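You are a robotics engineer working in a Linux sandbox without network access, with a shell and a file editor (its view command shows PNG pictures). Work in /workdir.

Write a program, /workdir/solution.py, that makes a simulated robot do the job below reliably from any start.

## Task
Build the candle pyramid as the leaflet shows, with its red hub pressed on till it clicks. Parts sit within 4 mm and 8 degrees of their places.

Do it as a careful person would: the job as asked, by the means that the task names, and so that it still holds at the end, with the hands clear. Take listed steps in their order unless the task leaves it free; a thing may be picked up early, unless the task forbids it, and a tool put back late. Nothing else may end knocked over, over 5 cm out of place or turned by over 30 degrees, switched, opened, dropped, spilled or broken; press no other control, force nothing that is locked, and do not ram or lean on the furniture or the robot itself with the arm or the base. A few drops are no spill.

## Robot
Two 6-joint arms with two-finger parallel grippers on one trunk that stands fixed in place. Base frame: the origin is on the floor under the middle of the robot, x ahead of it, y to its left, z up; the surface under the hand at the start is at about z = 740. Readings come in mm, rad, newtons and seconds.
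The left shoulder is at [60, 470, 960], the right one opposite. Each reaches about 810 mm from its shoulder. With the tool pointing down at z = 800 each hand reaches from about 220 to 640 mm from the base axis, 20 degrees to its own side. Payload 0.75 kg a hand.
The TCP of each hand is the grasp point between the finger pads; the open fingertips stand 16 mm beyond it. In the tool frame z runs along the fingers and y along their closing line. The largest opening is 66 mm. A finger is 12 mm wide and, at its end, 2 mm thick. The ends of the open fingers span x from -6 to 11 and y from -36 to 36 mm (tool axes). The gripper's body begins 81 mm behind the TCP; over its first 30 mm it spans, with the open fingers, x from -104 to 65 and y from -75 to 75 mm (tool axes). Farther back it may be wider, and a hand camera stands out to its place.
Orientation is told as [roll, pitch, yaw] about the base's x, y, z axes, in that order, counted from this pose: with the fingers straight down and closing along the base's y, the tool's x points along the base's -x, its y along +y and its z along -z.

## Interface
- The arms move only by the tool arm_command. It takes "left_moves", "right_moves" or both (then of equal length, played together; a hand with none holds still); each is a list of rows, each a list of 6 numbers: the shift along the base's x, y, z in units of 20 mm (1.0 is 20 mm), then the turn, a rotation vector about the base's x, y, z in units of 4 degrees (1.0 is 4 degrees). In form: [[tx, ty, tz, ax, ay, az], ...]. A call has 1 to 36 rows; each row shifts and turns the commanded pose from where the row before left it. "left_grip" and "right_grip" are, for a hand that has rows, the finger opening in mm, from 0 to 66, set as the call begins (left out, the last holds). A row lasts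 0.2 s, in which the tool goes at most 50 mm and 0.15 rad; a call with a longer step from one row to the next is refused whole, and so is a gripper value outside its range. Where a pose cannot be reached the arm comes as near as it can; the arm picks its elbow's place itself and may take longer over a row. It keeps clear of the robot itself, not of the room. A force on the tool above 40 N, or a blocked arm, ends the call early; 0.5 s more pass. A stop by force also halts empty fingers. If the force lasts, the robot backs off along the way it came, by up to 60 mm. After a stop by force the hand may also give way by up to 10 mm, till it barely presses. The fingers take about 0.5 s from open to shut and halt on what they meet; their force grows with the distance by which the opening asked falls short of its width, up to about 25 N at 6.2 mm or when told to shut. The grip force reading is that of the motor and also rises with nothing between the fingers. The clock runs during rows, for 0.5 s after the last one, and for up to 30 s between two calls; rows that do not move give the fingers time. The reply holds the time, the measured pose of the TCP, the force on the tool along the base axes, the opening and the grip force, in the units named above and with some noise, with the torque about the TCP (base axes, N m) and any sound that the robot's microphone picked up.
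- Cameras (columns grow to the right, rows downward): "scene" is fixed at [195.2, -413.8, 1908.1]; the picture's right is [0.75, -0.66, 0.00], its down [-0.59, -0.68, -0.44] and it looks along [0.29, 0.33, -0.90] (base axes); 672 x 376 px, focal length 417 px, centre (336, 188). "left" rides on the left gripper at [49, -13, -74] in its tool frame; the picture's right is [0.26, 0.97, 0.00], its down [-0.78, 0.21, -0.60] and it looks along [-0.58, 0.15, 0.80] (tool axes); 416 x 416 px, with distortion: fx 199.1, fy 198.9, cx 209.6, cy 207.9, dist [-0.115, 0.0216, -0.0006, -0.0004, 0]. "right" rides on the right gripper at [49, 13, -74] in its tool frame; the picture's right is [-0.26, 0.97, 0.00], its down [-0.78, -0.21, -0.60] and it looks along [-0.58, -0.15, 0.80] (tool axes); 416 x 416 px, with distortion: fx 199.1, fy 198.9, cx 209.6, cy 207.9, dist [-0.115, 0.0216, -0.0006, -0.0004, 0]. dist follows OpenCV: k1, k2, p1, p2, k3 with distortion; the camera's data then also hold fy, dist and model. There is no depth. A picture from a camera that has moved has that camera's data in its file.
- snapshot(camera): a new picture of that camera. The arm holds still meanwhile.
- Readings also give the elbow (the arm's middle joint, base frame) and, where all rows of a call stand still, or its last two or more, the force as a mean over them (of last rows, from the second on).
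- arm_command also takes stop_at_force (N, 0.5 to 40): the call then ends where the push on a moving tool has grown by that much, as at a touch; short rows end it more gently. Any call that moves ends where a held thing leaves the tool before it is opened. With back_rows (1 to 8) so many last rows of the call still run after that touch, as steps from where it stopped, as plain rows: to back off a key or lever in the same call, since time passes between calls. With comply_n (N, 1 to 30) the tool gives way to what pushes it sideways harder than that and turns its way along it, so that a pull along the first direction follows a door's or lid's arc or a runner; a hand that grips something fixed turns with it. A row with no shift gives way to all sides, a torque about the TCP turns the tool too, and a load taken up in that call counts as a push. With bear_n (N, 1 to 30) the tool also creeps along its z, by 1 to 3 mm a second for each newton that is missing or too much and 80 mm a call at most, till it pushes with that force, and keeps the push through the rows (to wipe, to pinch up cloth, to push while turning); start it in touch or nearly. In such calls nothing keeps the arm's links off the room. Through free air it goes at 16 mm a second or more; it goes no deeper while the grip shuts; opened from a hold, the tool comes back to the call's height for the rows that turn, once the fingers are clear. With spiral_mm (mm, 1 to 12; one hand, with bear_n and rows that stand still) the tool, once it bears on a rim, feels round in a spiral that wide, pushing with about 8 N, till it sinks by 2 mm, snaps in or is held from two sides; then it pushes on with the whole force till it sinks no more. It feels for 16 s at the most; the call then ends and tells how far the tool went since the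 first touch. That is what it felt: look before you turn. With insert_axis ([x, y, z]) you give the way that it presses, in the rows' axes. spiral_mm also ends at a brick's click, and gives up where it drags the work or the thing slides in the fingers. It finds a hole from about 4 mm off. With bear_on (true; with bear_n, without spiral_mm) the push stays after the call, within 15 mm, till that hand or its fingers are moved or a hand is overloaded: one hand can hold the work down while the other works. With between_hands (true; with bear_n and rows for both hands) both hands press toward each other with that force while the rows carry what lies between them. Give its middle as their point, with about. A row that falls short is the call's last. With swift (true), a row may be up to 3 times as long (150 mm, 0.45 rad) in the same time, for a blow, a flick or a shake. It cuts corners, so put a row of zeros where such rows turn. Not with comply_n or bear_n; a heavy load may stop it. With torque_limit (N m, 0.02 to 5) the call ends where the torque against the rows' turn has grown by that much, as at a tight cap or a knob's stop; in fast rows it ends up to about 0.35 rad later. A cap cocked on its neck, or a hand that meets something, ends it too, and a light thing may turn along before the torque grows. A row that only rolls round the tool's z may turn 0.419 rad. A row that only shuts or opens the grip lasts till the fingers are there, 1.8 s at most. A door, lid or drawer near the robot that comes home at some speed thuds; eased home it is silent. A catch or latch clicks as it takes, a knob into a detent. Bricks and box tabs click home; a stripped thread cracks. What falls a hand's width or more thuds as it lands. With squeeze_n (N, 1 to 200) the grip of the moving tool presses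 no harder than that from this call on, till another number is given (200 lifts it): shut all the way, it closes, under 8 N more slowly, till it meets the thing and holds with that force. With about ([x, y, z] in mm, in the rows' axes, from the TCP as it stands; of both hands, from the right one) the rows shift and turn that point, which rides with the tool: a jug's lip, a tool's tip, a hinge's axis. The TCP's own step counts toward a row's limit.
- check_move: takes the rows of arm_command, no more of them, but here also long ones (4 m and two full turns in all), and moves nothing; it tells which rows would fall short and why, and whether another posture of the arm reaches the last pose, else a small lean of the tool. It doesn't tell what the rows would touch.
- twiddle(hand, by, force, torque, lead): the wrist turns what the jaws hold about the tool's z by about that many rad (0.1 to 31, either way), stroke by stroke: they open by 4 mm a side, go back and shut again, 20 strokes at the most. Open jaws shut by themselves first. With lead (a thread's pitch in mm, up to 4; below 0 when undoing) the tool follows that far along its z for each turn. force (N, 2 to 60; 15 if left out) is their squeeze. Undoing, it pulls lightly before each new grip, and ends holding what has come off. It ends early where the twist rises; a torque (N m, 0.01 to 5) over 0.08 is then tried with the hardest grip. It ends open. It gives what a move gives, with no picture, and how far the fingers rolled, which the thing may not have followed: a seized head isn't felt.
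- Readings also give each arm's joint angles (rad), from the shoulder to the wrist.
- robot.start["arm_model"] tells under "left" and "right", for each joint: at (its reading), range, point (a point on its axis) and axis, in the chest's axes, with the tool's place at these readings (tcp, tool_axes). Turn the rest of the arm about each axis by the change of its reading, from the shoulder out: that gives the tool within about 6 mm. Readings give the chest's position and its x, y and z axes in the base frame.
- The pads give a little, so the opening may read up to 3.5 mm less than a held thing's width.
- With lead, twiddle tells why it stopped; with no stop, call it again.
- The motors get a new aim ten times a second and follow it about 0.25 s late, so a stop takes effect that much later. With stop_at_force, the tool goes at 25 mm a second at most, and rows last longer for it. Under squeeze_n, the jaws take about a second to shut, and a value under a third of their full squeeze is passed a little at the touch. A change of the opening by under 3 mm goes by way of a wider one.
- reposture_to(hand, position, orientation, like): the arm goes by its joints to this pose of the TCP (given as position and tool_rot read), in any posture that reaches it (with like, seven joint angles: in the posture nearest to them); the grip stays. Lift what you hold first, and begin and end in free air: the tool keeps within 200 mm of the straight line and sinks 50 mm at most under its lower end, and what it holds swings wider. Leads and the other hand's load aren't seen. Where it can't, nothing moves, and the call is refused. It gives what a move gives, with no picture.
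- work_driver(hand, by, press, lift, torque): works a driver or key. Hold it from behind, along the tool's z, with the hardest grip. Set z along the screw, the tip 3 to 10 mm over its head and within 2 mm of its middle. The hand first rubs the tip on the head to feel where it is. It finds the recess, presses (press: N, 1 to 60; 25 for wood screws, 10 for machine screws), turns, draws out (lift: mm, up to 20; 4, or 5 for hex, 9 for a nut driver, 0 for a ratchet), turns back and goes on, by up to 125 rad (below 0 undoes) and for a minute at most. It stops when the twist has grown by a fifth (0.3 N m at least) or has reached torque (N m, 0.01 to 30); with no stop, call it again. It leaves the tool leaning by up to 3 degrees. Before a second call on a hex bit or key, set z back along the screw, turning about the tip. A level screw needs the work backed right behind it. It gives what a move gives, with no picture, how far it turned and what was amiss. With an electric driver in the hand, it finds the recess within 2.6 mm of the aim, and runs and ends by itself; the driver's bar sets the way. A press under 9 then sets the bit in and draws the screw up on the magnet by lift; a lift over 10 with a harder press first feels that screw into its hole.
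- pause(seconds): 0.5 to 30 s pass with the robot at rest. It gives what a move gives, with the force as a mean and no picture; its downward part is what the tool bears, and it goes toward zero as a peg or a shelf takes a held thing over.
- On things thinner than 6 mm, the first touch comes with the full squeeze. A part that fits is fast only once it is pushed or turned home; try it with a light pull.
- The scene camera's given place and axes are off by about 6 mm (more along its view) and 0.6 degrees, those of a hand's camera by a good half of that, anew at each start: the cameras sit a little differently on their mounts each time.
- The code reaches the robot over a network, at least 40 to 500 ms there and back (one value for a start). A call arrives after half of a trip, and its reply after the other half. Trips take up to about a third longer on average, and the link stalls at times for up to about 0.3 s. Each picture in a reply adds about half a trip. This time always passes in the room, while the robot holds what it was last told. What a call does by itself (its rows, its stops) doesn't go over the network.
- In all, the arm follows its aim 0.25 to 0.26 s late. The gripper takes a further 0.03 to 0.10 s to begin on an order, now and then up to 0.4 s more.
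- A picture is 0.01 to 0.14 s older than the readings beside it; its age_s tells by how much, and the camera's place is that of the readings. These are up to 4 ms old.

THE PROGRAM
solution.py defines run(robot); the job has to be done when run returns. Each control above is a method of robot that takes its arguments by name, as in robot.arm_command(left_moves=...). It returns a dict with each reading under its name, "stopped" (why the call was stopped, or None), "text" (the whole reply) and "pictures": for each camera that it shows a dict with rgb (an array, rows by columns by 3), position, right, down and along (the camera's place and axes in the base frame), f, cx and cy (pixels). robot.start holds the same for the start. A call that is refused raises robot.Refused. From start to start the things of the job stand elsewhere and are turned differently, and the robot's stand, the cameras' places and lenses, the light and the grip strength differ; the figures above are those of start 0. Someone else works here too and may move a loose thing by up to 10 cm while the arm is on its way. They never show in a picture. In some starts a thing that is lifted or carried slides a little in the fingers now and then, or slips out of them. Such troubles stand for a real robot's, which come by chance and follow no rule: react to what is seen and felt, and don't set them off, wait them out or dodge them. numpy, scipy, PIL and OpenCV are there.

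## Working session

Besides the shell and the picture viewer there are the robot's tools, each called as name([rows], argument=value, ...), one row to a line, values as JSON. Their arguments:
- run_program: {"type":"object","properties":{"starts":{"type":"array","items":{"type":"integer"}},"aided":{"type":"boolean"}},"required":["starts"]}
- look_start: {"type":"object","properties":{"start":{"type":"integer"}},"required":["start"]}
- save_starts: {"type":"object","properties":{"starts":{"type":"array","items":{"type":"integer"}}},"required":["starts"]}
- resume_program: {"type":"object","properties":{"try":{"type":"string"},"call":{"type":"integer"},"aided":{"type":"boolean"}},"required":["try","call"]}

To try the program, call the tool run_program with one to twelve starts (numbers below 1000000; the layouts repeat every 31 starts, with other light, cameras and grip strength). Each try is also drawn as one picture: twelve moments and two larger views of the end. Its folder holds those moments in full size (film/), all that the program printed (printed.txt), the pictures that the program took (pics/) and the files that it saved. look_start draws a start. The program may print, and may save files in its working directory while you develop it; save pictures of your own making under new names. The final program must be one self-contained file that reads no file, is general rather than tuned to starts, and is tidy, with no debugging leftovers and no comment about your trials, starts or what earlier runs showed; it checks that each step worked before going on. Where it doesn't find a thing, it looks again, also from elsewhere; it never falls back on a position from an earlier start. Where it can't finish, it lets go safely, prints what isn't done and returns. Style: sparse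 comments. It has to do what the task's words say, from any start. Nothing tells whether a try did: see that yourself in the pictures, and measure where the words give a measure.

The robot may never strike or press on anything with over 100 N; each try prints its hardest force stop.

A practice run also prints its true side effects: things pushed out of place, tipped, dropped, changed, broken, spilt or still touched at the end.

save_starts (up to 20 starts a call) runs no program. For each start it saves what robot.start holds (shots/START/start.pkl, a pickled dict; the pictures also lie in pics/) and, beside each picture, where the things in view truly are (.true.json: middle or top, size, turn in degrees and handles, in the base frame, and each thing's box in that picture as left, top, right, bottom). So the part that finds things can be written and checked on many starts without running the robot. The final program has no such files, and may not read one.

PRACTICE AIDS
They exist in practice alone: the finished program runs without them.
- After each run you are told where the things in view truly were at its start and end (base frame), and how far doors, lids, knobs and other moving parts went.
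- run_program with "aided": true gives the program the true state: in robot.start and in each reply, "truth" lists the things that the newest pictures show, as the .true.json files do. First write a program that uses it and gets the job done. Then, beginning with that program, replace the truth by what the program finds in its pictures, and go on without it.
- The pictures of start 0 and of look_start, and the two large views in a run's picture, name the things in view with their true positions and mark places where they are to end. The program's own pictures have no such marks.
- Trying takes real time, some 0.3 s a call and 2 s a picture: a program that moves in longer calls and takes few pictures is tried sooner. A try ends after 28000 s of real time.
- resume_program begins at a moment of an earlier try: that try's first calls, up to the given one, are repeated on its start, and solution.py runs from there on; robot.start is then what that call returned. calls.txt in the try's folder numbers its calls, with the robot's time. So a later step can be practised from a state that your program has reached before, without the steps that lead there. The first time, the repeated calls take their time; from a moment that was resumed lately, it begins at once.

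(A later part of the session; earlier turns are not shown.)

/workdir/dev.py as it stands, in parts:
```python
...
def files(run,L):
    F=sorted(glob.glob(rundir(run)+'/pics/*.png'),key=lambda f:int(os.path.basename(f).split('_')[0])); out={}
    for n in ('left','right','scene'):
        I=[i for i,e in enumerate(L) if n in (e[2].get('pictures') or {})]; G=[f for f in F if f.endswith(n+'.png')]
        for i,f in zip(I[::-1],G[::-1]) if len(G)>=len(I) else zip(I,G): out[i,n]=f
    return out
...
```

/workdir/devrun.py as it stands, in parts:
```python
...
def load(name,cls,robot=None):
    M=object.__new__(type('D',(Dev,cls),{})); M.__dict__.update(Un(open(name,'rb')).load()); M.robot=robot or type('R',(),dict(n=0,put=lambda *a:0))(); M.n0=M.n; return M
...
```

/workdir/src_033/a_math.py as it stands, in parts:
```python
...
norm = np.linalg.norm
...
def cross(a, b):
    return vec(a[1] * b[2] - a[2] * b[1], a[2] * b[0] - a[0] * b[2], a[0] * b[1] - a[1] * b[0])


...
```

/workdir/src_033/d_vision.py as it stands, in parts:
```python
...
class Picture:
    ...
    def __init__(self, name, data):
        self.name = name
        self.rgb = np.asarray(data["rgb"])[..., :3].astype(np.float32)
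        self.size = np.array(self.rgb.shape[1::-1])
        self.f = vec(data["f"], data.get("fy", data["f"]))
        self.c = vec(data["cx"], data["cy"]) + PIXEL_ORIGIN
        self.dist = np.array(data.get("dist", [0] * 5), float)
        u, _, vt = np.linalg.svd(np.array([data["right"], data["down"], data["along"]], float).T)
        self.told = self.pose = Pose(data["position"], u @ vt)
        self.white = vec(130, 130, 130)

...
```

run_program(starts=[311,312,314,319,321,322,324,326,328,329,331,332])

```text
start 311: the program ran to its end; ended at 1605 s after 928 calls; force stops 0; side effects: none; picture: runs/033_start311/film.png
truly, at the start (base frame, mm): pyramid base middle [501.0, -103.0, 760.0], turned -88.0 degrees; turntable middle [526.0, -612.0, 835.0], turned 169.0 degrees; little fir tree middle [426.0, 103.0, 772.0], turned -95.0 degrees; pyramid candle middle [345.0, 272.0, 782.0], turned -87.0 degrees; pyramid candle middle [348.0, 227.0, 782.0], turned -87.0 degrees; little fir tree middle [669.0, 97.0, 772.0], turned 8.0 degrees; pyramid candle middle [350.0, 182.0, 782.0], turned -87.0 degrees; turned pillar middle [614.0, -334.0, 841.0], turned -108.0 degrees; turned pillar middle [601.0, -377.0, 841.0], turned -108.0 degrees; turned pillar middle [587.0, -420.0, 841.0], turned -108.0 degrees; three-armed yoke middle [396.0, -342.0, 745.0], turned -96.0 degrees; pyramid vane middle [423.0, 370.0, 747.0], turned -106.0 degrees; pyramid vane middle [654.0, 314.0, 747.0], turned 46.0 degrees; pyramid vane middle [558.0, 215.0, 765.0], turned 0.0 degrees; pyramid vane middle [558.0, 165.0, 765.0], turned 0.0 degrees; pyramid vane middle [351.0, -162.0, 747.0], turned -105.0 degrees
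truly, at the end (base frame, mm): pyramid base middle [481.0, -70.0, 760.0], turned -89.0 degrees; turntable middle [481.0, -70.0, 864.0], turned -97.0 degrees; little fir tree middle [447.0, -66.0, 821.0], turned -35.0 degrees; pyramid candle middle [401.0, -72.0, 801.0], turned 5.0 degrees; little fir tree middle [501.0, -43.0, 821.0], turned -167.0 degrees; pyramid candle middle [519.0, -1.0, 801.0], turned -58.0 degrees; little fir tree middle [495.0, -101.0, 821.0], turned -175.0 degrees; pyramid candle middle [522.0, -137.0, 801.0], turned -58.0 degrees; turned pillar middle [446.0, -131.0, 835.0], turned -62.0 degrees; turned pillar middle [444.0, -10.0, 835.0], turned -132.0 degrees; turned pillar middle [550.0, -69.0, 835.0], turned -84.0 degrees; three-armed yoke middle [471.0, -56.0, 915.0], turned 31.0 degrees; pyramid vane middle [439.0, -131.0, 981.0], turned -124.0 degrees; pyramid vane middle [513.0, -136.0, 981.0], turned -64.0 degrees; pyramid vane middle [448.0, -4.0, 982.0], turned 116.0 degrees; pyramid vane middle [407.0, -65.0, 981.0], turned 176.0 degrees
The pyramid is built.

start 312: the program ran to its end; ended at 1759 s after 954 calls; force stops 0; side effects: none; picture: runs/033_start312/film.png
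truly, at the start (base frame, mm): pyramid base middle [409.0, -51.0, 760.0], turned 177.0 degrees; turntable middle [607.0, -449.0, 835.0], turned 32.0 degrees; little fir tree middle [332.0, 262.0, 772.0], turned 38.0 degrees; pyramid candle middle [239.0, 307.0, 782.0], turned -85.0 degrees; little fir tree middle [240.0, 22.0, 772.0], turned 70.0 degrees; pyramid candle middle [244.0, 262.0, 782.0], turned -85.0 degrees; little fir tree middle [238.0, 432.0, 772.0], turned -64.0 degrees; pyramid candle middle [248.0, 217.0, 782.0], turned -85.0 degrees; turned pillar middle [488.0, -278.0, 841.0], turned -88.0 degrees; turned pillar middle [489.0, -323.0, 841.0], turned -88.0 degrees; turned pillar middle [490.0, -368.0, 841.0], turned -88.0 degrees; three-armed yoke middle [335.0, -269.0, 745.0], turned -175.0 degrees; pyramid vane middle [523.0, 428.0, 747.0], turned 93.0 degrees; pyramid vane middle [346.0, 437.0, 747.0], turned 94.0 degrees; pyramid vane middle [483.0, 259.0, 765.0], turned -3.0 degrees; pyramid vane middle [481.0, 209.0, 765.0], turned -3.0 degrees
truly, at the end (base frame, mm): pyramid base middle [408.0, -51.0, 760.0], turned 177.0 degrees; turntable middle [408.0, -51.0, 864.0], turned -171.0 degrees; little fir tree middle [382.0, -73.0, 821.0], turned 132.0 degrees; pyramid candle middle [475.0, -94.0, 801.0], turned 109.0 degrees; little fir tree middle [403.0, -18.0, 821.0], turned 174.0 degrees; pyramid candle middle [338.0, -87.0, 801.0], turned 47.0 degrees; little fir tree middle [441.0, -63.0, 821.0], turned -54.0 degrees; pyramid candle middle [413.0, 28.0, 801.0], turned -35.0 degrees; turned pillar middle [404.0, -120.0, 835.0], turned -67.0 degrees; turned pillar middle [350.0, -12.0, 835.0], turned -135.0 degrees; turned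 pillar middle [471.0, -19.0, 835.0], turned -58.0 degrees; three-armed yoke middle [407.0, -67.0, 915.0], turned 177.0 degrees; pyramid vane middle [339.0, -28.0, 981.0], turned 162.0 degrees; pyramid vane middle [478.0, -74.0, 982.0], turned -18.0 degrees; pyramid vane middle [423.0, -122.0, 982.0], turned -78.0 degrees; pyramid vane middle [354.0, -99.0, 982.0], turned -138.0 degrees
The pyramid is built.

start 314: the program ran to its end; ended at 1776 s after 923 calls; force stops 0; side effects: none; picture: runs/033_start314/film.png
truly, at the start (base frame, mm): pyramid base middle [468.0, -200.0, 760.0], turned -90.0 degrees; turntable middle [484.0, -661.0, 844.0], turned -109.0 degrees; little fir tree middle [310.0, 286.0, 772.0], turned 73.0 degrees; pyramid candle middle [299.0, 132.0, 782.0], turned -95.0 degrees; little fir tree middle [278.0, -268.0, 772.0], turned -30.0 degrees; pyramid candle middle [295.0, 87.0, 782.0], turned -95.0 degrees; little fir tree middle [400.0, -54.0, 772.0], turned 25.0 degrees; pyramid candle middle [291.0, 42.0, 782.0], turned -95.0 degrees; turned pillar middle [546.0, -362.0, 841.0], turned -85.0 degrees; turned pillar middle [550.0, -407.0, 841.0], turned -85.0 degrees; turned pillar middle [553.0, -452.0, 841.0], turned -85.0 degrees; three-armed yoke middle [376.0, -446.0, 745.0], turned 119.0 degrees; pyramid vane middle [411.0, 320.0, 747.0], turned 21.0 degrees; pyramid vane middle [686.0, 187.0, 747.0], turned 59.0 degrees; pyramid vane middle [600.0, 83.0, 747.0], turned -5.0 degrees; pyramid vane middle [385.0, 66.0, 747.0], turned 61.0 degrees
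truly, at the end (base frame, mm): pyramid base middle [411.0, -178.0, 760.0], turned -78.0 degrees; turntable middle [411.0, -179.0, 864.0], turned -115.0 degrees; little fir tree middle [440.0, -159.0, 821.0], turned 69.0 degrees; pyramid candle middle [435.0, -103.0, 801.0], turned -60.0 degrees; little fir tree middle [381.0, -165.0, 821.0], turned -136.0 degrees; pyramid candle middle [465.0, -237.0, 801.0], turned -109.0 degrees; little fir tree middle [415.0, -212.0, 821.0], turned 85.0 degrees; pyramid candle middle [335.0, -195.0, 801.0], turned 160.0 degrees; turned pillar middle [390.0, -245.0, 835.0], turned -47.0 degrees; turned pillar middle [365.0, -126.0, 835.0], turned -122.0 degrees; turned pillar middle [480.0, -163.0, 835.0], turned -28.0 degrees; three-armed yoke middle [429.0, -174.0, 915.0], turned -78.0 degrees; pyramid vane middle [471.0, -135.0, 981.0], turned 36.0 degrees; pyramid vane middle [345.0, -149.0, 982.0], turned 156.0 degrees; pyramid vane middle [404.0, -106.0, 981.0], turned 96.0 degrees; pyramid vane middle [478.0, -208.0, 981.0], turned -24.0 degrees
turntable: the vane is not where it was; trying again
vane: the place is out of reach; trying again
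The pyramid is built.

start 319: the program ran to its end; ended at 1554 s after 971 calls; force stops 0; side effects: none; picture: runs/033_start319/film.png
truly, at the start (base frame, mm): pyramid base middle [316.0, -6.0, 760.0], turned -178.0 degrees; turntable middle [421.0, -478.0, 835.0], turned -39.0 degrees; little fir tree middle [510.0, 138.0, 772.0], turned 107.0 degrees; pyramid candle middle [220.0, 397.0, 782.0], turned -83.0 degrees; little fir tree middle [340.0, 389.0, 772.0], turned 154.0 degrees; pyramid candle middle [225.0, 352.0, 782.0], turned -83.0 degrees; little fir tree middle [345.0, 157.0, 772.0], turned -43.0 degrees; pyramid candle middle [230.0, 307.0, 782.0], turned -83.0 degrees; turned pillar middle [449.0, -180.0, 841.0], turned -91.0 degrees; turned pillar middle [448.0, -225.0, 841.0], turned -91.0 degrees; turned pillar middle [447.0, -270.0, 841.0], turned -91.0 degrees; three-armed yoke middle [321.0, -224.0, 745.0], turned -93.0 degrees; pyramid vane middle [561.0, 430.0, 747.0], turned -4.0 degrees; pyramid vane middle [567.0, 241.0, 747.0], turned 69.0 degrees; pyramid vane middle [458.0, 315.0, 765.0], turned 0.0 degrees; pyramid vane middle [500.0, -35.0, 747.0], turned 86.0 degrees
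truly, at the end (base frame, mm): pyramid base middle [316.0, -6.0, 760.0], turned -178.0 degrees; turntable middle [316.0, -6.0, 864.0], turned -122.0 degrees; little fir tree middle [315.0, -40.0, 821.0], turned 110.0 degrees; pyramid candle middle [386.0, -43.0, 801.0], turned -149.0 degrees; little fir tree middle [346.0, 10.0, 821.0], turned -19.0 degrees; pyramid candle middle [249.0, -49.0, 801.0], turned 65.0 degrees; little fir tree middle [287.0, 12.0, 821.0], turned -31.0 degrees; pyramid candle middle [313.0, 72.0, 801.0], turned -66.0 degrees; turned pillar middle [318.0, -76.0, 835.0], turned -73.0 degrees; turned pillar middle [254.0, 26.0, 835.0], turned -99.0 degrees; turned pillar middle [375.0, 31.0, 835.0], turned -52.0 degrees; three-armed yoke middle [316.0, -23.0, 915.0], turned -178.0 degrees; pyramid vane middle [354.0, -69.0, 982.0], turned -58.0 degrees; pyramid vane middle [351.0, 58.0, 981.0], turned 62.0 degrees; pyramid vane middle [278.0, 56.0, 981.0], turned 122.0 degrees; pyramid vane middle [281.0, -71.0, 982.0], turned -118.0 degrees
The pyramid is built.

start 321: the program ran to its end; ended at 1968 s after 1138 calls; force stops 0; side effects: none; picture: runs/033_start321/film.png
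truly, at the start (base frame, mm): pyramid base middle [489.0, -61.0, 760.0], turned -90.0 degrees; turntable middle [676.0, -440.0, 835.0], turned -10.0 degrees; little fir tree middle [311.0, -60.0, 772.0], turned -80.0 degrees; pyramid candle middle [271.0, 323.0, 782.0], turned -90.0 degrees; little fir tree middle [642.0, 421.0, 772.0], turned -47.0 degrees; pyramid candle middle [272.0, 278.0, 782.0], turned -90.0 degrees; little fir tree middle [346.0, 127.0, 772.0], turned -46.0 degrees; pyramid candle middle [272.0, 233.0, 782.0], turned -90.0 degrees; turned pillar middle [583.0, -238.0, 841.0], turned -96.0 degrees; turned pillar middle [579.0, -283.0, 841.0], turned -96.0 degrees; turned pillar middle [574.0, -328.0, 841.0], turned -96.0 degrees; three-armed yoke middle [406.0, -321.0, 745.0], turned -130.0 degrees; pyramid vane middle [347.0, 341.0, 747.0], turned 81.0 degrees; pyramid vane middle [498.0, 460.0, 747.0], turned 174.0 degrees; pyramid vane middle [524.0, 238.0, 765.0], turned 2.0 degrees; pyramid vane middle [656.0, 45.0, 747.0], turned 69.0 degrees
truly, at the end (base frame, mm): pyramid base middle [489.0, -62.0, 760.0], turned -89.0 degrees; turntable middle [490.0, -62.0, 864.0], turned -139.0 degrees; little fir tree middle [523.0, -55.0, 821.0], turned 48.0 degrees; pyramid candle middle [528.0, 7.0, 801.0], turned -67.0 degrees; little fir tree middle [468.0, -36.0, 821.0], turned 6.0 degrees; pyramid candle middle [411.0, -64.0, 801.0], turned 28.0 degrees; little fir tree middle [478.0, -94.0, 821.0], turned 125.0 degrees; pyramid candle middle [530.0, -129.0, 801.0], turned -111.0 degrees; turned pillar middle [455.0, -123.0, 835.0], turned -59.0 degrees; turned pillar middle [453.0, -2.0, 835.0], turned -157.0 degrees; turned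 pillar middle [559.0, -61.0, 835.0], turned -64.0 degrees; three-armed yoke middle [481.0, -77.0, 915.0], turned 151.0 degrees; pyramid vane middle [416.0, -60.0, 981.0], turned 178.0 degrees; pyramid vane middle [524.0, -127.0, 982.0], turned -62.0 degrees; pyramid vane middle [562.0, -64.0, 982.0], turned -2.0 degrees; pyramid vane middle [455.0, 3.0, 981.0], turned 118.0 degrees
hub: the hub is not where it was; trying again
vane: out of reach; trying again
The pyramid is built.

start 322: the program ran to its end; ended at 1545 s after 948 calls; force stops 0; side effects: none; picture: runs/033_start322/film.png
truly, at the start (base frame, mm): pyramid base middle [528.0, -118.0, 760.0], turned -95.0 degrees; turntable middle [642.0, -442.0, 844.0], turned 83.0 degrees; little fir tree middle [381.0, 153.0, 772.0], turned -112.0 degrees; pyramid candle middle [315.0, 309.0, 782.0], turned -89.0 degrees; little fir tree middle [625.0, 90.0, 772.0], turned -45.0 degrees; pyramid candle middle [316.0, 264.0, 782.0], turned -89.0 degrees; little fir tree middle [351.0, 27.0, 772.0], turned -139.0 degrees; pyramid candle middle [317.0, 219.0, 782.0], turned -89.0 degrees; turned pillar middle [538.0, -290.0, 841.0], turned -90.0 degrees; turned pillar middle [538.0, -335.0, 841.0], turned -90.0 degrees; turned pillar middle [538.0, -380.0, 841.0], turned -90.0 degrees; three-armed yoke middle [337.0, -330.0, 745.0], turned 85.0 degrees; pyramid vane middle [594.0, 329.0, 747.0], turned 36.0 degrees; pyramid vane middle [448.0, 399.0, 747.0], turned 8.0 degrees; pyramid vane middle [503.0, 213.0, 765.0], turned -1.0 degrees; pyramid vane middle [502.0, 163.0, 765.0], turned -1.0 degrees
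truly, at the end (base frame, mm): pyramid base middle [426.0, -75.0, 760.0], turned -90.0 degrees; turntable middle [426.0, -75.0, 864.0], turned -57.0 degrees; little fir tree middle [456.0, -90.0, 821.0], turned -47.0 degrees; pyramid candle middle [347.0, -76.0, 801.0], turned -11.0 degrees; little fir tree middle [424.0, -41.0, 821.0], turned -177.0 degrees; pyramid candle middle [465.0, -6.0, 801.0], turned -76.0 degrees; little fir tree middle [397.0, -94.0, 821.0], turned 59.0 degrees; pyramid candle middle [466.0, -143.0, 801.0], turned -85.0 degrees; turned pillar middle [392.0, -137.0, 835.0], turned -52.0 degrees; turned pillar middle [391.0, -15.0, 835.0], turned -123.0 degrees; turned pillar middle [496.0, -75.0, 835.0], turned -46.0 degrees; three-armed yoke middle [418.0, -61.0, 915.0], turned 30.0 degrees; pyramid vane middle [452.0, -144.0, 981.0], turned -70.0 degrees; pyramid vane middle [498.0, -87.0, 981.0], turned -10.0 degrees; pyramid vane middle [400.0, -7.0, 982.0], turned 110.0 degrees; pyramid vane middle [354.0, -64.0, 982.0], turned 170.0 degrees
vane: the arm was stopped; trying again
The pyramid is built.

start 324: the program ran to its end; ended at 2528 s after 1161 calls; force stops 1, the hardest at 40 N; side effects: none; picture: runs/033_start324/film.png
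truly, at the start (base frame, mm): pyramid base middle [417.0, -94.0, 760.0], turned -91.0 degrees; turntable middle [308.0, -504.0, 844.0], turned 22.0 degrees; little fir tree middle [346.0, 232.0, 772.0], turned -166.0 degrees; pyramid candle middle [219.0, 283.0, 782.0], turned -86.0 degrees; little fir tree middle [240.0, -137.0, 772.0], turned -177.0 degrees; pyramid candle middle [223.0, 238.0, 782.0], turned -86.0 degrees; little fir tree middle [499.0, 49.0, 772.0], turned 35.0 degrees; pyramid candle middle [226.0, 193.0, 782.0], turned -86.0 degrees; turned pillar middle [488.0, -290.0, 841.0], turned -90.0 degrees; turned pillar middle [488.0, -335.0, 841.0], turned -90.0 degrees; turned pillar middle [488.0, -380.0, 841.0], turned -90.0 degrees; three-armed yoke middle [320.0, -318.0, 745.0], turned 9.0 degrees; pyramid vane middle [591.0, 367.0, 747.0], turned 0.0 degrees; pyramid vane middle [458.0, 265.0, 765.0], turned 0.0 degrees; pyramid vane middle [310.0, 325.0, 747.0], turned 74.0 degrees; pyramid vane middle [458.0, 165.0, 765.0], turned 0.0 degrees
truly, at the end (base frame, mm): pyramid base middle [417.0, -94.0, 760.0], turned -90.0 degrees; turntable middle [417.0, -93.0, 864.0], turned -167.0 degrees; little fir tree middle [449.0, -104.0, 821.0], turned -92.0 degrees; pyramid candle middle [338.0, -93.0, 801.0], turned 18.0 degrees; little fir tree middle [409.0, -60.0, 821.0], turned -50.0 degrees; pyramid candle middle [457.0, -25.0, 801.0], turned -52.0 degrees; little fir tree middle [392.0, -117.0, 821.0], turned -142.0 degrees; pyramid candle middle [456.0, -162.0, 801.0], turned -106.0 degrees; turned pillar middle [381.0, -154.0, 835.0], turned -44.0 degrees; turned pillar middle [487.0, -94.0, 835.0], turned -22.0 degrees; turned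 pillar middle [382.0, -33.0, 835.0], turned -135.0 degrees; three-armed yoke middle [408.0, -109.0, 915.0], turned 150.0 degrees; pyramid vane middle [354.0, -130.0, 982.0], turned -150.0 degrees; pyramid vane middle [354.0, -57.0, 982.0], turned 150.0 degrees; pyramid vane middle [481.0, -57.0, 982.0], turned 30.0 degrees; pyramid vane middle [480.0, -130.0, 981.0], turned -30.0 degrees
vane: the vane does not go in; trying again
vane: the arm was stopped; trying again
vane: the vane is not in the grip; trying again
vane: the vane is not in the grip; trying again
vane: the vane is not in the grip; trying again
vane: the vane is not in the grip; trying again
vane: the vane is not in the grip; trying again
vane: the vane is not where it was; trying again
The pyramid is built.

start 326: the program ran to its end; ended at 1922 s after 1027 calls; force stops 0; side effects: none; picture: runs/033_start326/film.png
truly, at the start (base frame, mm): pyramid base middle [412.0, -68.0, 760.0], turned -83.0 degrees; turntable middle [608.0, -413.0, 844.0], turned 159.0 degrees; little fir tree middle [254.0, 208.0, 777.0], turned -78.0 degrees; pyramid candle middle [224.0, 350.0, 782.0], turned -78.0 degrees; little fir tree middle [257.0, 25.0, 772.0], turned -121.0 degrees; pyramid candle middle [233.0, 306.0, 782.0], turned -78.0 degrees; little fir tree middle [578.0, 23.0, 772.0], turned -107.0 degrees; pyramid candle middle [243.0, 262.0, 782.0], turned -78.0 degrees; turned pillar middle [476.0, -234.0, 841.0], turned -90.0 degrees; turned pillar middle [476.0, -279.0, 841.0], turned -90.0 degrees; turned pillar middle [476.0, -324.0, 841.0], turned -90.0 degrees; three-armed yoke middle [308.0, -290.0, 745.0], turned -168.0 degrees; pyramid vane middle [292.0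, 469.0, 747.0], turned 123.0 degrees; pyramid vane middle [444.0, 439.0, 747.0], turned 102.0 degrees; pyramid vane middle [524.0, 293.0, 747.0], turned -110.0 degrees; pyramid vane middle [359.0, 199.0, 747.0], turned 73.0 degrees
truly, at the end (base frame, mm): pyramid base middle [411.0, -69.0, 760.0], turned -82.0 degrees; turntable middle [412.0, -69.0, 864.0], turned -9.0 degrees; little fir tree middle [443.0, -57.0, 821.0], turned -109.0 degrees; pyramid candle middle [460.0, -131.0, 801.0], turned 143.0 degrees; little fir tree middle [406.0, -102.0, 821.0], turned 67.0 degrees; pyramid candle middle [333.0, -80.0, 801.0], turned 78.0 degrees; little fir tree middle [385.0, -47.0, 821.0], turned -30.0 degrees; pyramid candle middle [442.0, 4.0, 801.0], turned -58.0 degrees; turned pillar middle [385.0, -134.0, 835.0], turned -81.0 degrees; turned pillar middle [481.0, -60.0, 835.0], turned -49.0 degrees; turned pillar middle [369.0, -14.0, 835.0], turned -170.0 degrees; three-armed yoke middle [405.0, -86.0, 915.0], turned 158.0 degrees; pyramid vane middle [400.0, 3.0, 982.0], turned 99.0 degrees; pyramid vane middle [355.0, -115.0, 982.0], turned -141.0 degrees; pyramid vane middle [343.0, -43.0, 982.0], turned 159.0 degrees; pyramid vane middle [423.0, -141.0, 981.0], turned -81.0 degrees
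The pyramid is built.

start 328: the program ran to its end; ended at 1730 s after 789 calls; force stops 0; side effects: none; picture: runs/033_start328/film.png
truly, at the start (base frame, mm): pyramid base middle [394.0, -1.0, 760.0], turned -90.0 degrees; turntable middle [532.0, -223.0, 844.0], turned -17.0 degrees; little fir tree middle [278.0, 136.0, 772.0], turned -91.0 degrees; little fir tree middle [243.0, -9.0, 772.0], turned -123.0 degrees; turned pillar middle [426.0, -148.0, 841.0], turned -88.0 degrees; turned pillar middle [428.0, -193.0, 841.0], turned -88.0 degrees; turned pillar middle [430.0, -238.0, 841.0], turned -88.0 degrees; three-armed yoke middle [392.0, -513.0, 745.0], turned 174.0 degrees; pyramid vane middle [477.0, 492.0, 747.0], turned 62.0 degrees; pyramid vane middle [408.0, 365.0, 765.0], turned 0.0 degrees; pyramid vane middle [408.0, 315.0, 765.0], turned 0.0 degrees; pyramid vane middle [402.0, 519.0, 747.0], turned 85.0 degrees; pyramid vane middle [290.0, 333.0, 747.0], turned 76.0 degrees; pyramid vane middle [520.0, 181.0, 747.0], turned 31.0 degrees; vane hub middle [286.0, -282.0, 753.0], turned 157.0 degrees; vane block middle [368.0, 290.0, 752.0], turned -90.0 degrees
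truly, at the end (base frame, mm): pyramid base middle [394.0, -1.0, 760.0], turned -90.0 degrees; turntable middle [394.0, -2.0, 864.0], turned 144.0 degrees; little fir tree middle [408.0, -33.0, 821.0], turned 85.0 degrees; pyramid candle middle [434.0, -70.0, 801.0], turned 164.0 degrees; little fir tree middle [414.0, 26.0, 821.0], turned -69.0 degrees; pyramid candle middle [433.0, 67.0, 801.0], turned -1.0 degrees; little fir tree middle [360.0, 1.0, 821.0], turned 170.0 degrees; pyramid candle middle [315.0, -2.0, 801.0], turned 59.0 degrees; turned pillar middle [359.0, -62.0, 835.0], turned -89.0 degrees; turned pillar middle [464.0, -1.0, 835.0], turned -79.0 degrees; turned pillar middle [359.0, 59.0, 835.0], turned -143.0 degrees; three-armed yoke middle [386.0, -16.0, 915.0], turned 150.0 degrees; pyramid vane middle [434.0, 60.0, 981.0], turned 57.0 degrees; pyramid vane middle [354.0, -62.0, 982.0], turned -123.0 degrees; pyramid vane middle [427.0, -67.0, 982.0], turned -63.0 degrees; pyramid vane middle [467.0, -6.0, 981.0], turned -3.0 degrees
hub: the hub is not where it was; trying again
The pyramid is built.

start 329: the program ran to its end; ended at 1619 s after 946 calls; force stops 0; side effects: none; picture: runs/033_start329/film.png
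truly, at the start (base frame, mm): pyramid base middle [342.0, -96.0, 760.0], turned -89.0 degrees; turntable middle [579.0, -471.0, 844.0], turned 5.0 degrees; little fir tree middle [482.0, 432.0, 772.0], turned 88.0 degrees; pyramid candle middle [232.0, 322.0, 782.0], turned -89.0 degrees; little fir tree middle [619.0, 130.0, 772.0], turned 125.0 degrees; pyramid candle middle [233.0, 277.0, 782.0], turned -89.0 degrees; little fir tree middle [299.0, 87.0, 772.0], turned -92.0 degrees; pyramid candle middle [234.0, 232.0, 782.0], turned -89.0 degrees; turned pillar middle [438.0, -290.0, 841.0], turned -90.0 degrees; turned pillar middle [438.0, -335.0, 841.0], turned -90.0 degrees; turned pillar middle [438.0, -380.0, 841.0], turned -90.0 degrees; three-armed yoke middle [288.0, -306.0, 745.0], turned -31.0 degrees; pyramid vane middle [399.0, 323.0, 765.0], turned -1.0 degrees; pyramid vane middle [399.0, 273.0, 765.0], turned -1.0 degrees; pyramid vane middle [399.0, 223.0, 765.0], turned -1.0 degrees; pyramid vane middle [292.0, 435.0, 747.0], turned 60.0 degrees
truly, at the end (base frame, mm): pyramid base middle [342.0, -96.0, 760.0], turned -89.0 degrees; turntable middle [342.0, -96.0, 864.0], turned -62.0 degrees; little fir tree middle [371.0, -114.0, 821.0], turned -73.0 degrees; pyramid candle middle [383.0, -164.0, 801.0], turned 118.0 degrees; little fir tree middle [312.0, -112.0, 821.0], turned -97.0 degrees; pyramid candle middle [263.0, -98.0, 801.0], turned 18.0 degrees; little fir tree middle [344.0, -62.0, 821.0], turned -39.0 degrees; pyramid candle middle [381.0, -27.0, 801.0], turned -47.0 degrees; turned pillar middle [308.0, -158.0, 835.0], turned -71.0 degrees; turned pillar middle [412.0, -95.0, 835.0], turned -55.0 degrees; turned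 pillar middle [306.0, -37.0, 835.0], turned -150.0 degrees; three-armed yoke middle [359.0, -97.0, 915.0], turned -89.0 degrees; pyramid vane middle [406.0, -60.0, 981.0], turned 30.0 degrees; pyramid vane middle [406.0, -133.0, 981.0], turned -30.0 degrees; pyramid vane middle [343.0, -170.0, 981.0], turned -90.0 degrees; pyramid vane middle [342.0, -23.0, 982.0], turned 91.0 degrees
candle: the candle sticks in its rack; trying again
The pyramid is built.

start 331: the program ran to its end; ended at 1782 s after 972 calls; force stops 0; side effects: none; picture: runs/033_start331/film.png
truly, at the start (base frame, mm): pyramid base middle [316.0, -43.0, 760.0], turned 172.0 degrees; turntable middle [604.0, -499.0, 835.0], turned -125.0 degrees; little fir tree middle [347.0, 414.0, 772.0], turned -21.0 degrees; pyramid candle middle [222.0, 369.0, 782.0], turned -80.0 degrees; little fir tree middle [352.0, 149.0, 772.0], turned 60.0 degrees; pyramid candle middle [230.0, 325.0, 782.0], turned -80.0 degrees; little fir tree middle [573.0, 281.0, 772.0], turned -144.0 degrees; pyramid candle middle [238.0, 280.0, 782.0], turned -80.0 degrees; turned pillar middle [595.0, -212.0, 841.0], turned -96.0 degrees; turned pillar middle [590.0, -257.0, 841.0], turned -96.0 degrees; turned pillar middle [586.0, -302.0, 841.0], turned -96.0 degrees; three-armed yoke middle [379.0, -288.0, 745.0], turned 174.0 degrees; pyramid vane middle [458.0, 365.0, 765.0], turned 0.0 degrees; pyramid vane middle [458.0, 315.0, 765.0], turned 0.0 degrees; pyramid vane middle [465.0, 473.0, 747.0], turned 53.0 degrees; pyramid vane middle [458.0, 215.0, 765.0], turned 0.0 degrees
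truly, at the end (base frame, mm): pyramid base middle [316.0, -43.0, 760.0], turned 173.0 degrees; turntable middle [316.0, -43.0, 864.0], turned -95.0 degrees; little fir tree middle [335.0, -14.0, 821.0], turned -102.0 degrees; pyramid candle middle [379.0, -91.0, 801.0], turned -168.0 degrees; little fir tree middle [282.0, -40.0, 821.0], turned 45.0 degrees; pyramid candle middle [243.0, -73.0, 801.0], turned 54.0 degrees; little fir tree middle [331.0, -73.0, 821.0], turned 133.0 degrees; pyramid candle middle [326.0, 35.0, 801.0], turned -41.0 degrees; turned pillar middle [307.0, -112.0, 835.0], turned -22.0 degrees; turned pillar middle [381.0, -16.0, 835.0], turned -45.0 degrees; turned pillar middle [260.0, 0.0, 835.0], turned -116.0 degrees; three-armed yoke middle [314.0, -59.0, 915.0], turned 172.0 degrees; pyramid vane middle [333.0, -114.0, 982.0], turned -76.0 degrees; pyramid vane middle [298.0, 29.0, 981.0], turned 104.0 degrees; pyramid vane middle [369.0, 8.0, 981.0], turned 44.0 degrees; pyramid vane middle [263.0, -93.0, 982.0], turned -136.0 degrees
The pyramid is built.

start 332: the program ran to its end; ended at 1696 s after 874 calls; force stops 0; side effects: none; picture: runs/033_start332/film.png
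truly, at the start (base frame, mm): pyramid base middle [480.0, -29.0, 760.0], turned -88.0 degrees; turntable middle [551.0, -525.0, 844.0], turned -167.0 degrees; little fir tree middle [544.0, 399.0, 772.0], turned -31.0 degrees; pyramid candle middle [289.0, 358.0, 782.0], turned -91.0 degrees; little fir tree middle [385.0, 183.0, 772.0], turned 96.0 degrees; pyramid candle middle [288.0, 313.0, 782.0], turned -91.0 degrees; little fir tree middle [392.0, 306.0, 772.0], turned -145.0 degrees; pyramid candle middle [288.0, 268.0, 782.0], turned -91.0 degrees; turned pillar middle [583.0, -208.0, 841.0], turned -85.0 degrees; turned pillar middle [587.0, -253.0, 841.0], turned -85.0 degrees; turned pillar middle [591.0, -298.0, 841.0], turned -85.0 degrees; three-armed yoke middle [428.0, -293.0, 745.0], turned 60.0 degrees; pyramid vane middle [356.0, 478.0, 747.0], turned 18.0 degrees; pyramid vane middle [508.0, 315.0, 765.0], turned 0.0 degrees; pyramid vane middle [508.0, 265.0, 765.0], turned 0.0 degrees; pyramid vane middle [713.0, 206.0, 747.0], turned 88.0 degrees
truly, at the end (base frame, mm): pyramid base middle [377.0, -30.0, 760.0], turned -90.0 degrees; turntable middle [377.0, -30.0, 864.0], turned -111.0 degrees; little fir tree middle [403.0, -9.0, 821.0], turned -68.0 degrees; pyramid candle middle [416.0, -99.0, 801.0], turned 107.0 degrees; little fir tree middle [346.0, -18.0, 821.0], turned 143.0 degrees; pyramid candle middle [298.0, -30.0, 801.0], turned 16.0 degrees; little fir tree middle [382.0, -64.0, 821.0], turned -83.0 degrees; pyramid candle middle [418.0, 38.0, 801.0], turned -65.0 degrees; turned pillar middle [342.0, -91.0, 835.0], turned -18.0 degrees; turned pillar middle [447.0, -31.0, 835.0], turned -46.0 degrees; turned pillar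 middle [342.0, 30.0, 835.0], turned -143.0 degrees; three-armed yoke middle [368.0, -16.0, 915.0], turned 30.0 degrees; pyramid vane middle [446.0, -54.0, 982.0], turned -19.0 degrees; pyramid vane middle [432.0, 18.0, 982.0], turned 41.0 degrees; pyramid vane middle [321.0, -78.0, 981.0], turned -139.0 degrees; pyramid vane middle [363.0, 41.0, 982.0], turned 101.0 degrees
vane: out of reach; trying again
The pyramid is built.
```

```bash
cd /workdir && cat endv.py && ls runs/033_start324 runs/033_start324/film | head -40 && ls runs/033_start324/pics | wc -l && head -5 runs/033_start324/calls.txt | cut -c1-300; grep -c "" runs/033_start324/calls.txt; grep -il "snap\b\|click" runs/033_start324/* 
```

```text
"endv.py prefix: the last film frame of each run, cropped to the table"
import sys,glob,cv2,numpy as np,os
ims=[]
for d in sorted(glob.glob(f'/workdir/runs/{sys.argv[1]}*')):
    im=cv2.imread(sorted(glob.glob(d+'/film/*.png'))[-1]); h,w=im.shape[:2]
    im=cv2.resize(im[int(h*.05):int(h*.8),int(w*.2):int(w*.85)],(420,272),interpolation=cv2.INTER_AREA); cv2.putText(im,d[-3:],(2,14),0,.5,(0,255,255),1); ims.append(im)
while len(ims)%4: ims.append(ims[0]*0)
cv2.imwrite('/workdir/v/a.png',np.vstack([np.hstack(ims[i:i+4]) for i in range(0,len(ims),4)]))
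runs/033_start324:
calls.txt
film
film.png
pics
printed.txt
solution.py

runs/033_start324/film:
00_0s.png
01_48s.png
02_124s.png
03_234s.png
04_367s.png
05_567s.png
06_831s.png
07_1029s.png
08_1279s.png
09_1655s.png
10_2056s.png
11_2528s.png
874
1 1.4 s arm_command
2 6.0 s arm_command
3 7.7 s arm_command
4 12.0 s arm_command
5 12.5 s snapshot
1161
runs/033_start324/solution.pygrep: runs/033_start324/film: Is a directory
grep: runs/033_start324/pics: Is a directory
```

```bash
cd /workdir && python endv.py 033 && python -c "
import cv2;print(cv2.imread('runs/033_start324/film/11_2528s.png').shape, cv2.imread('runs/033_start324/film.png').shape)"; ls runs/033_start324/pics | tail -8; cut -d' ' -f4- runs/033_start324/calls.txt | sort | uniq -c
```

```text
(400, 640, 3) (1000, 1280, 3)
989_right.json
989_right.png
993_right.json
993_right.png
996_left.json
996_left.png
998_left.json
998_left.png
    727 arm_command
    434 snapshot
```

View /workdir/v/a.png

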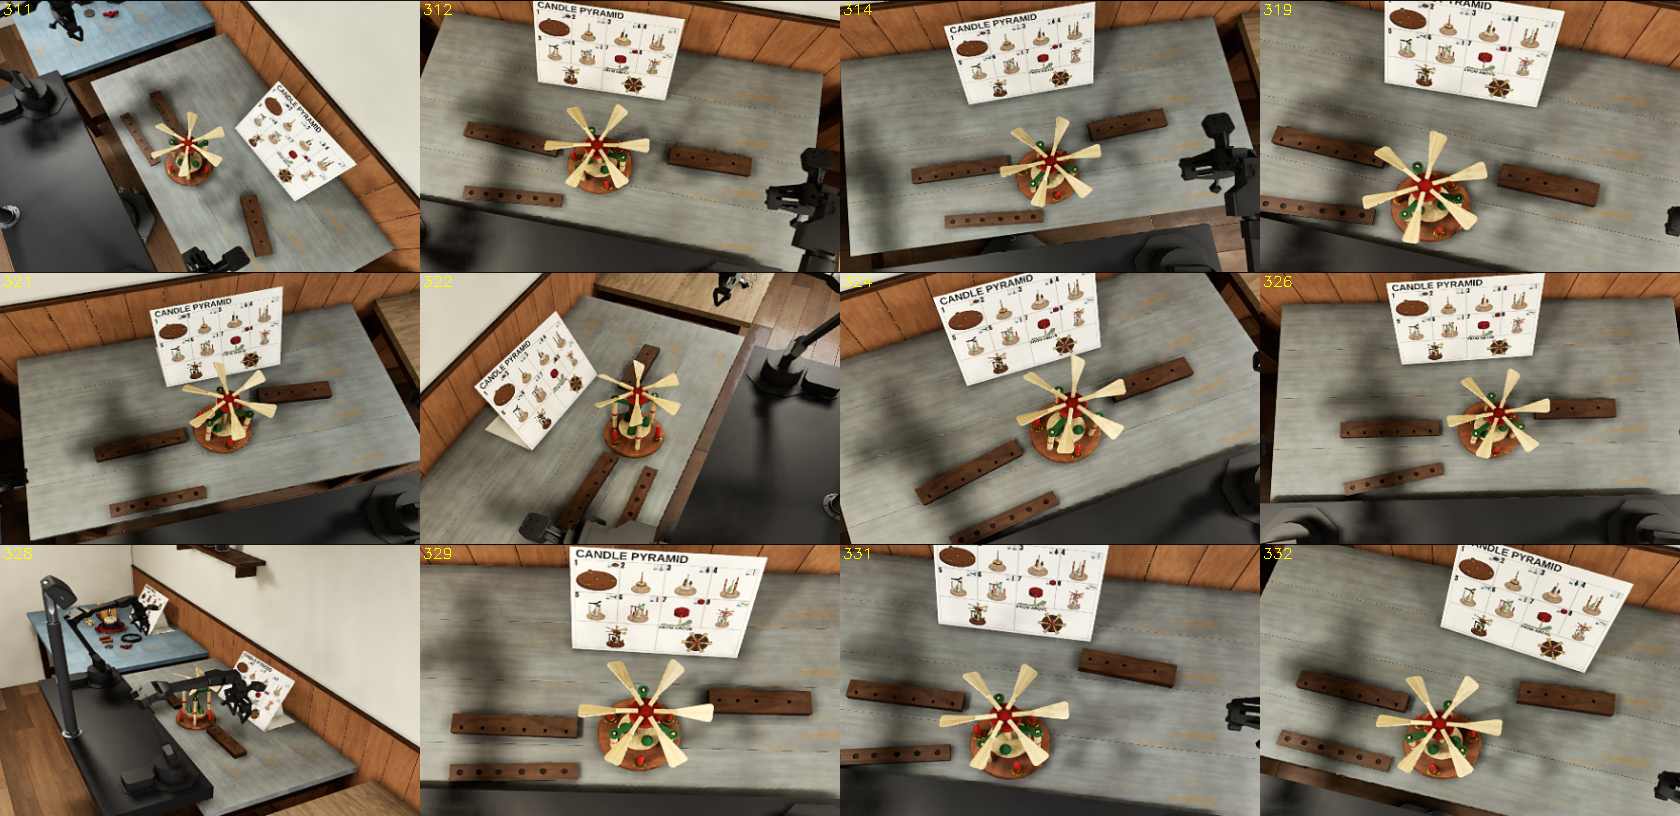

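```bash
cd /workdir && cat > endp.py <<'EOF'
"endp.py prefix [first count]: the last two hand pictures of each run, enlarged around the wheel"
import sys,glob,cv2,numpy as np,os,re
ims=[]
ds=sorted(glob.glob(f'/workdir/runs/{sys.argv[1]}*'))
if len(sys.argv)>2: ds=ds[int(sys.argv[2]):int(sys.argv[2])+int(sys.argv[3])]
for d in ds:
    ps=sorted(glob.glob(d+'/pics/*.png'),key=lambda p:int(os.path.basename(p).split('_')[0]))[-2:]
    for p in ps:
        im=cv2.imread(p); b,g,r=np.moveaxis(im.astype(int),-1,0)
        m=((r>1.9*g)&(r>1.9*b)&(r>50)&(abs(g-b)<0.45*g+8)).astype(np.uint8)
        n,l,st,c=cv2.connectedComponentsWithStats(m); k=1+np.argmax(st[1:,4]) if n>1 else 0
        u,v=np.clip(c[k].astype(int),125,416-125)
        im=cv2.resize(im[v-125:v+125,u-125:u+125],(400,400),interpolation=cv2.INTER_CUBIC); cv2.putText(im,d[-3:]+' '+os.path.basename(p)[:-4],(2,14),0,.5,(0,255,255),1); ims.append(im)
while len(ims)%4: ims.append(ims[0]*0)
cv2.imwrite('/workdir/v/a.png',np.vstack([np.hstack(ims[i:i+4]) for i in range(0,len(ims),4)]))
EOF
python endp.py 033 0 6 && cp v/a.png v/b.png && python endp.py 033 6 6
```

```text
(no output)
```

View /workdir/v/b.png

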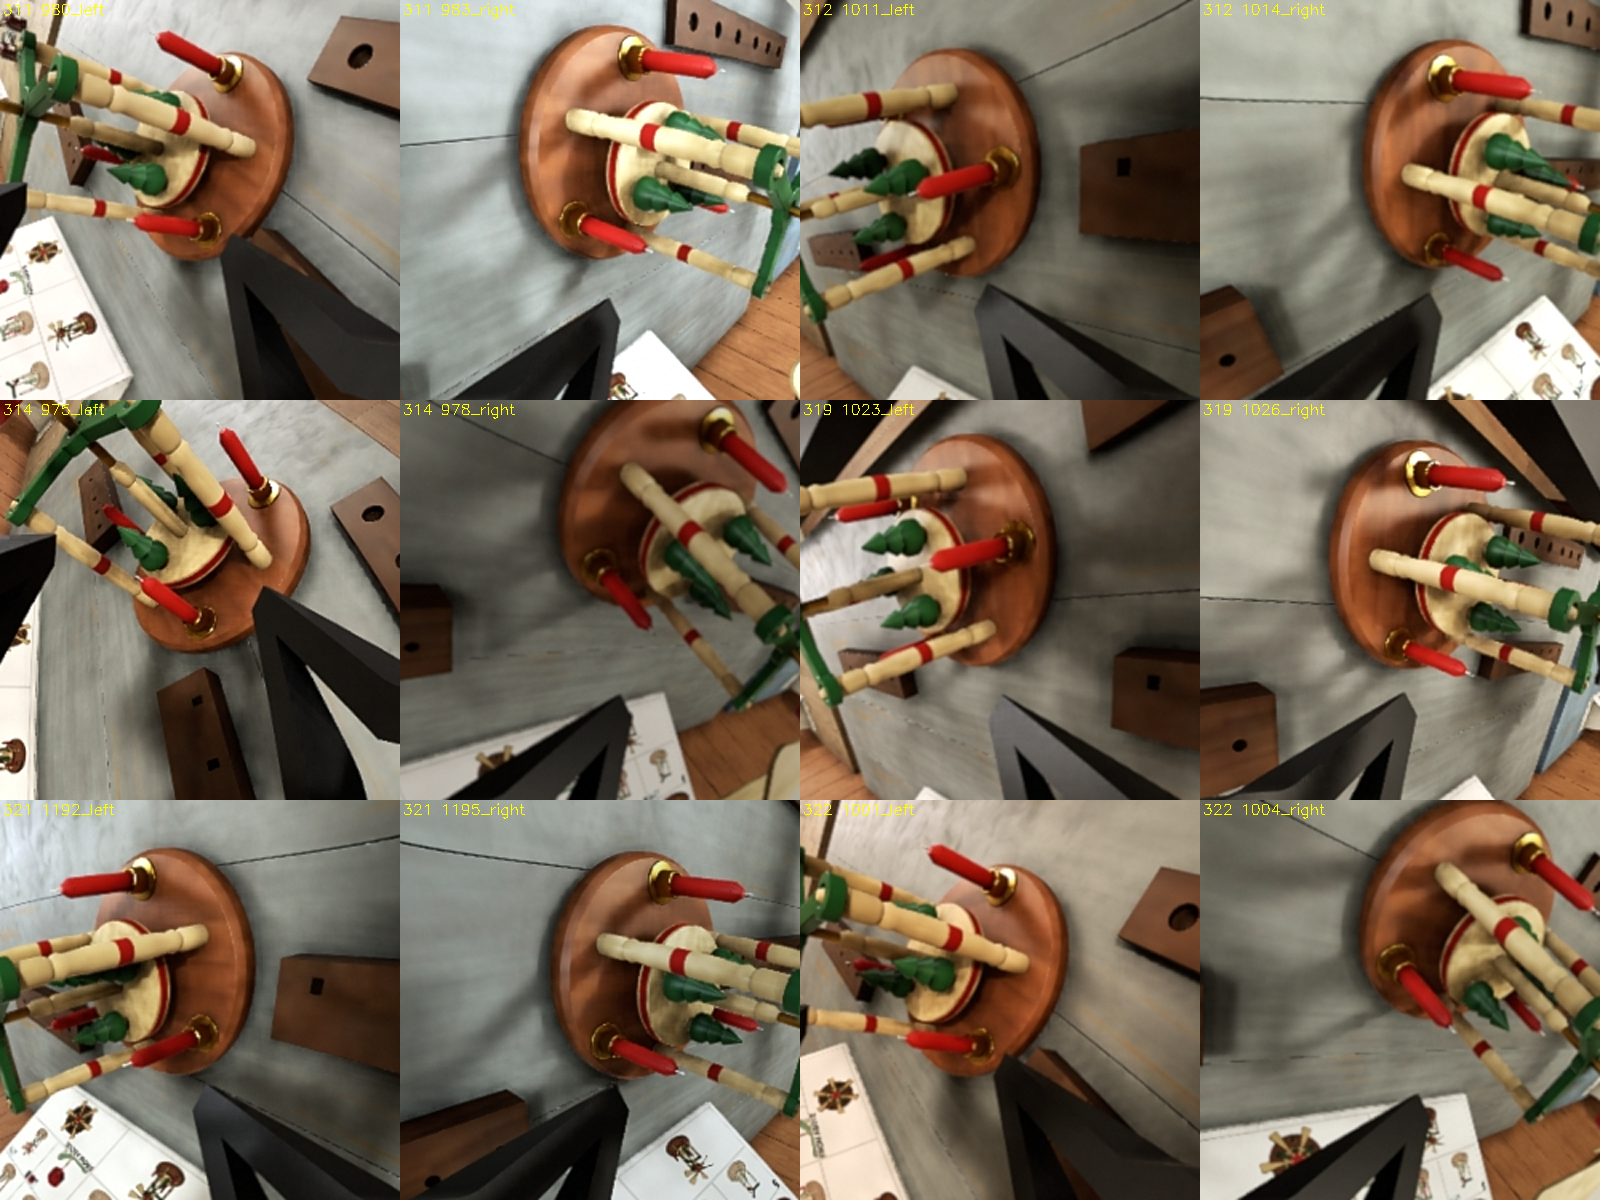

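View /workdir/v/a.png

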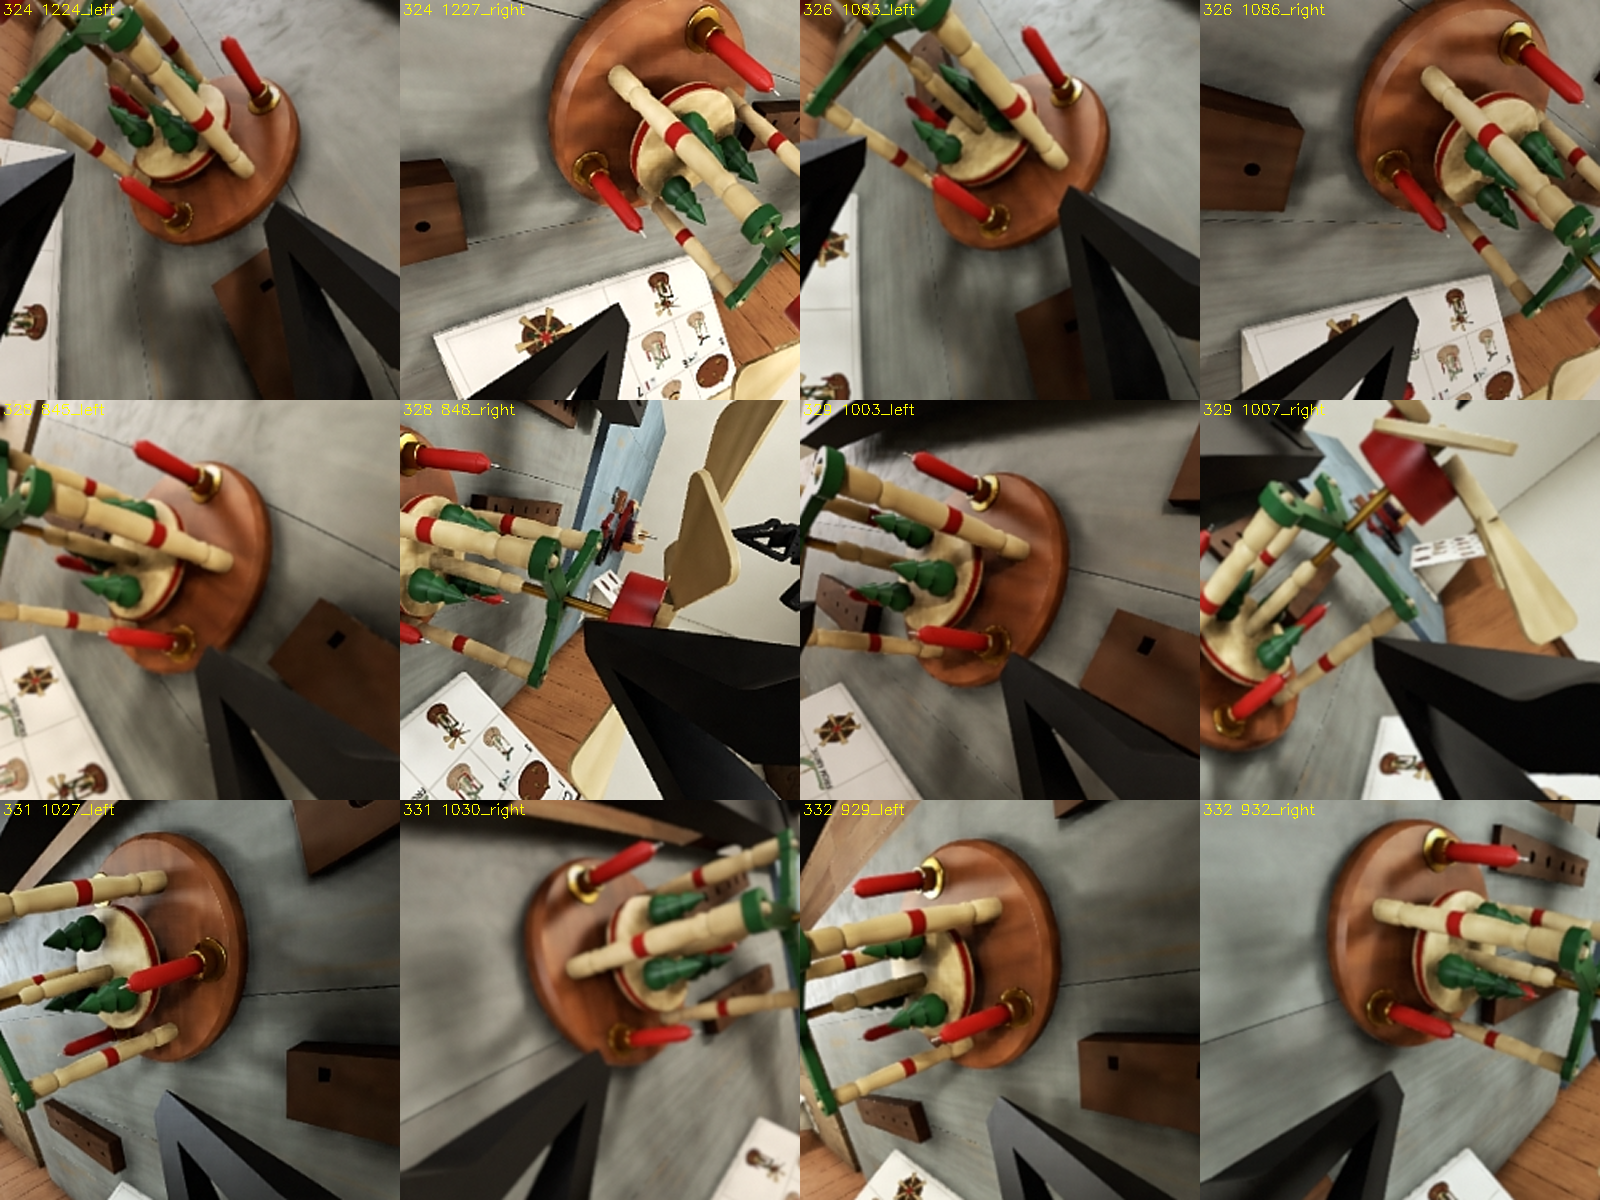

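```bash
cd /workdir && cat > endp.py <<'EOF'
"endp.py prefix start:x,y ...: the last hand pictures that frame the hub, turned upright"
import sys,glob,cv2,numpy as np,os,json
ims=[]
for a in sys.argv[2:]:
    s,xy=a.split(':'); P=np.array([*map(float,xy.split(',')),975.])
    d=f'/workdir/runs/{sys.argv[1]}_start{s}'
    ps=sorted(glob.glob(d+'/pics/*t.png'),key=lambda p:int(os.path.basename(p).split('_')[0]))[-4:]
    for p in ps:
        j=json.load(open(p[:-3]+'json')); C=np.array(j['position']); R=np.array([j['right'],j['down'],j['along']])
        z=P-C; D=np.linalg.norm(z); z/=D; x=np.cross(z,[0,0,1]); x/=np.linalg.norm(x); y=np.cross(z,x)
        u,v=np.meshgrid(np.arange(400)-200,np.arange(200)-90); ray=(z*D+u[...,None]*x*0.55+v[...,None]*y*0.55)@R.T
        f=ray[...,:2]/np.maximum(ray[...,2:],1); r2=(f**2).sum(-1,keepdims=True); k=j['dist']; f=f*(1+k[0]*r2+k[1]*r2*r2)*j['f']+[j['cx'],j['cy']]
        im=cv2.remap(cv2.imread(p),f.astype(np.float32),None,cv2.INTER_CUBIC); cv2.putText(im,s+' '+os.path.basename(p)[:-4],(2,14),0,.5,(0,255,255),1); ims.append(im)
cv2.imwrite('/workdir/v/a.png',np.vstack([np.hstack(ims[i:i+4]) for i in range(0,len(ims),4)]))
EOF
python endp.py 033 311:481,-70 312:408,-51 314:411,-178 319:316,-6 321:489,-62 322:426,-75 && cp v/a.png v/b.png && python endp.py 033 324:417,-94 326:411,-69 328:394,-1 329:342,-96 331:316,-43 332:377,-30
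```

```text
(no output)
```

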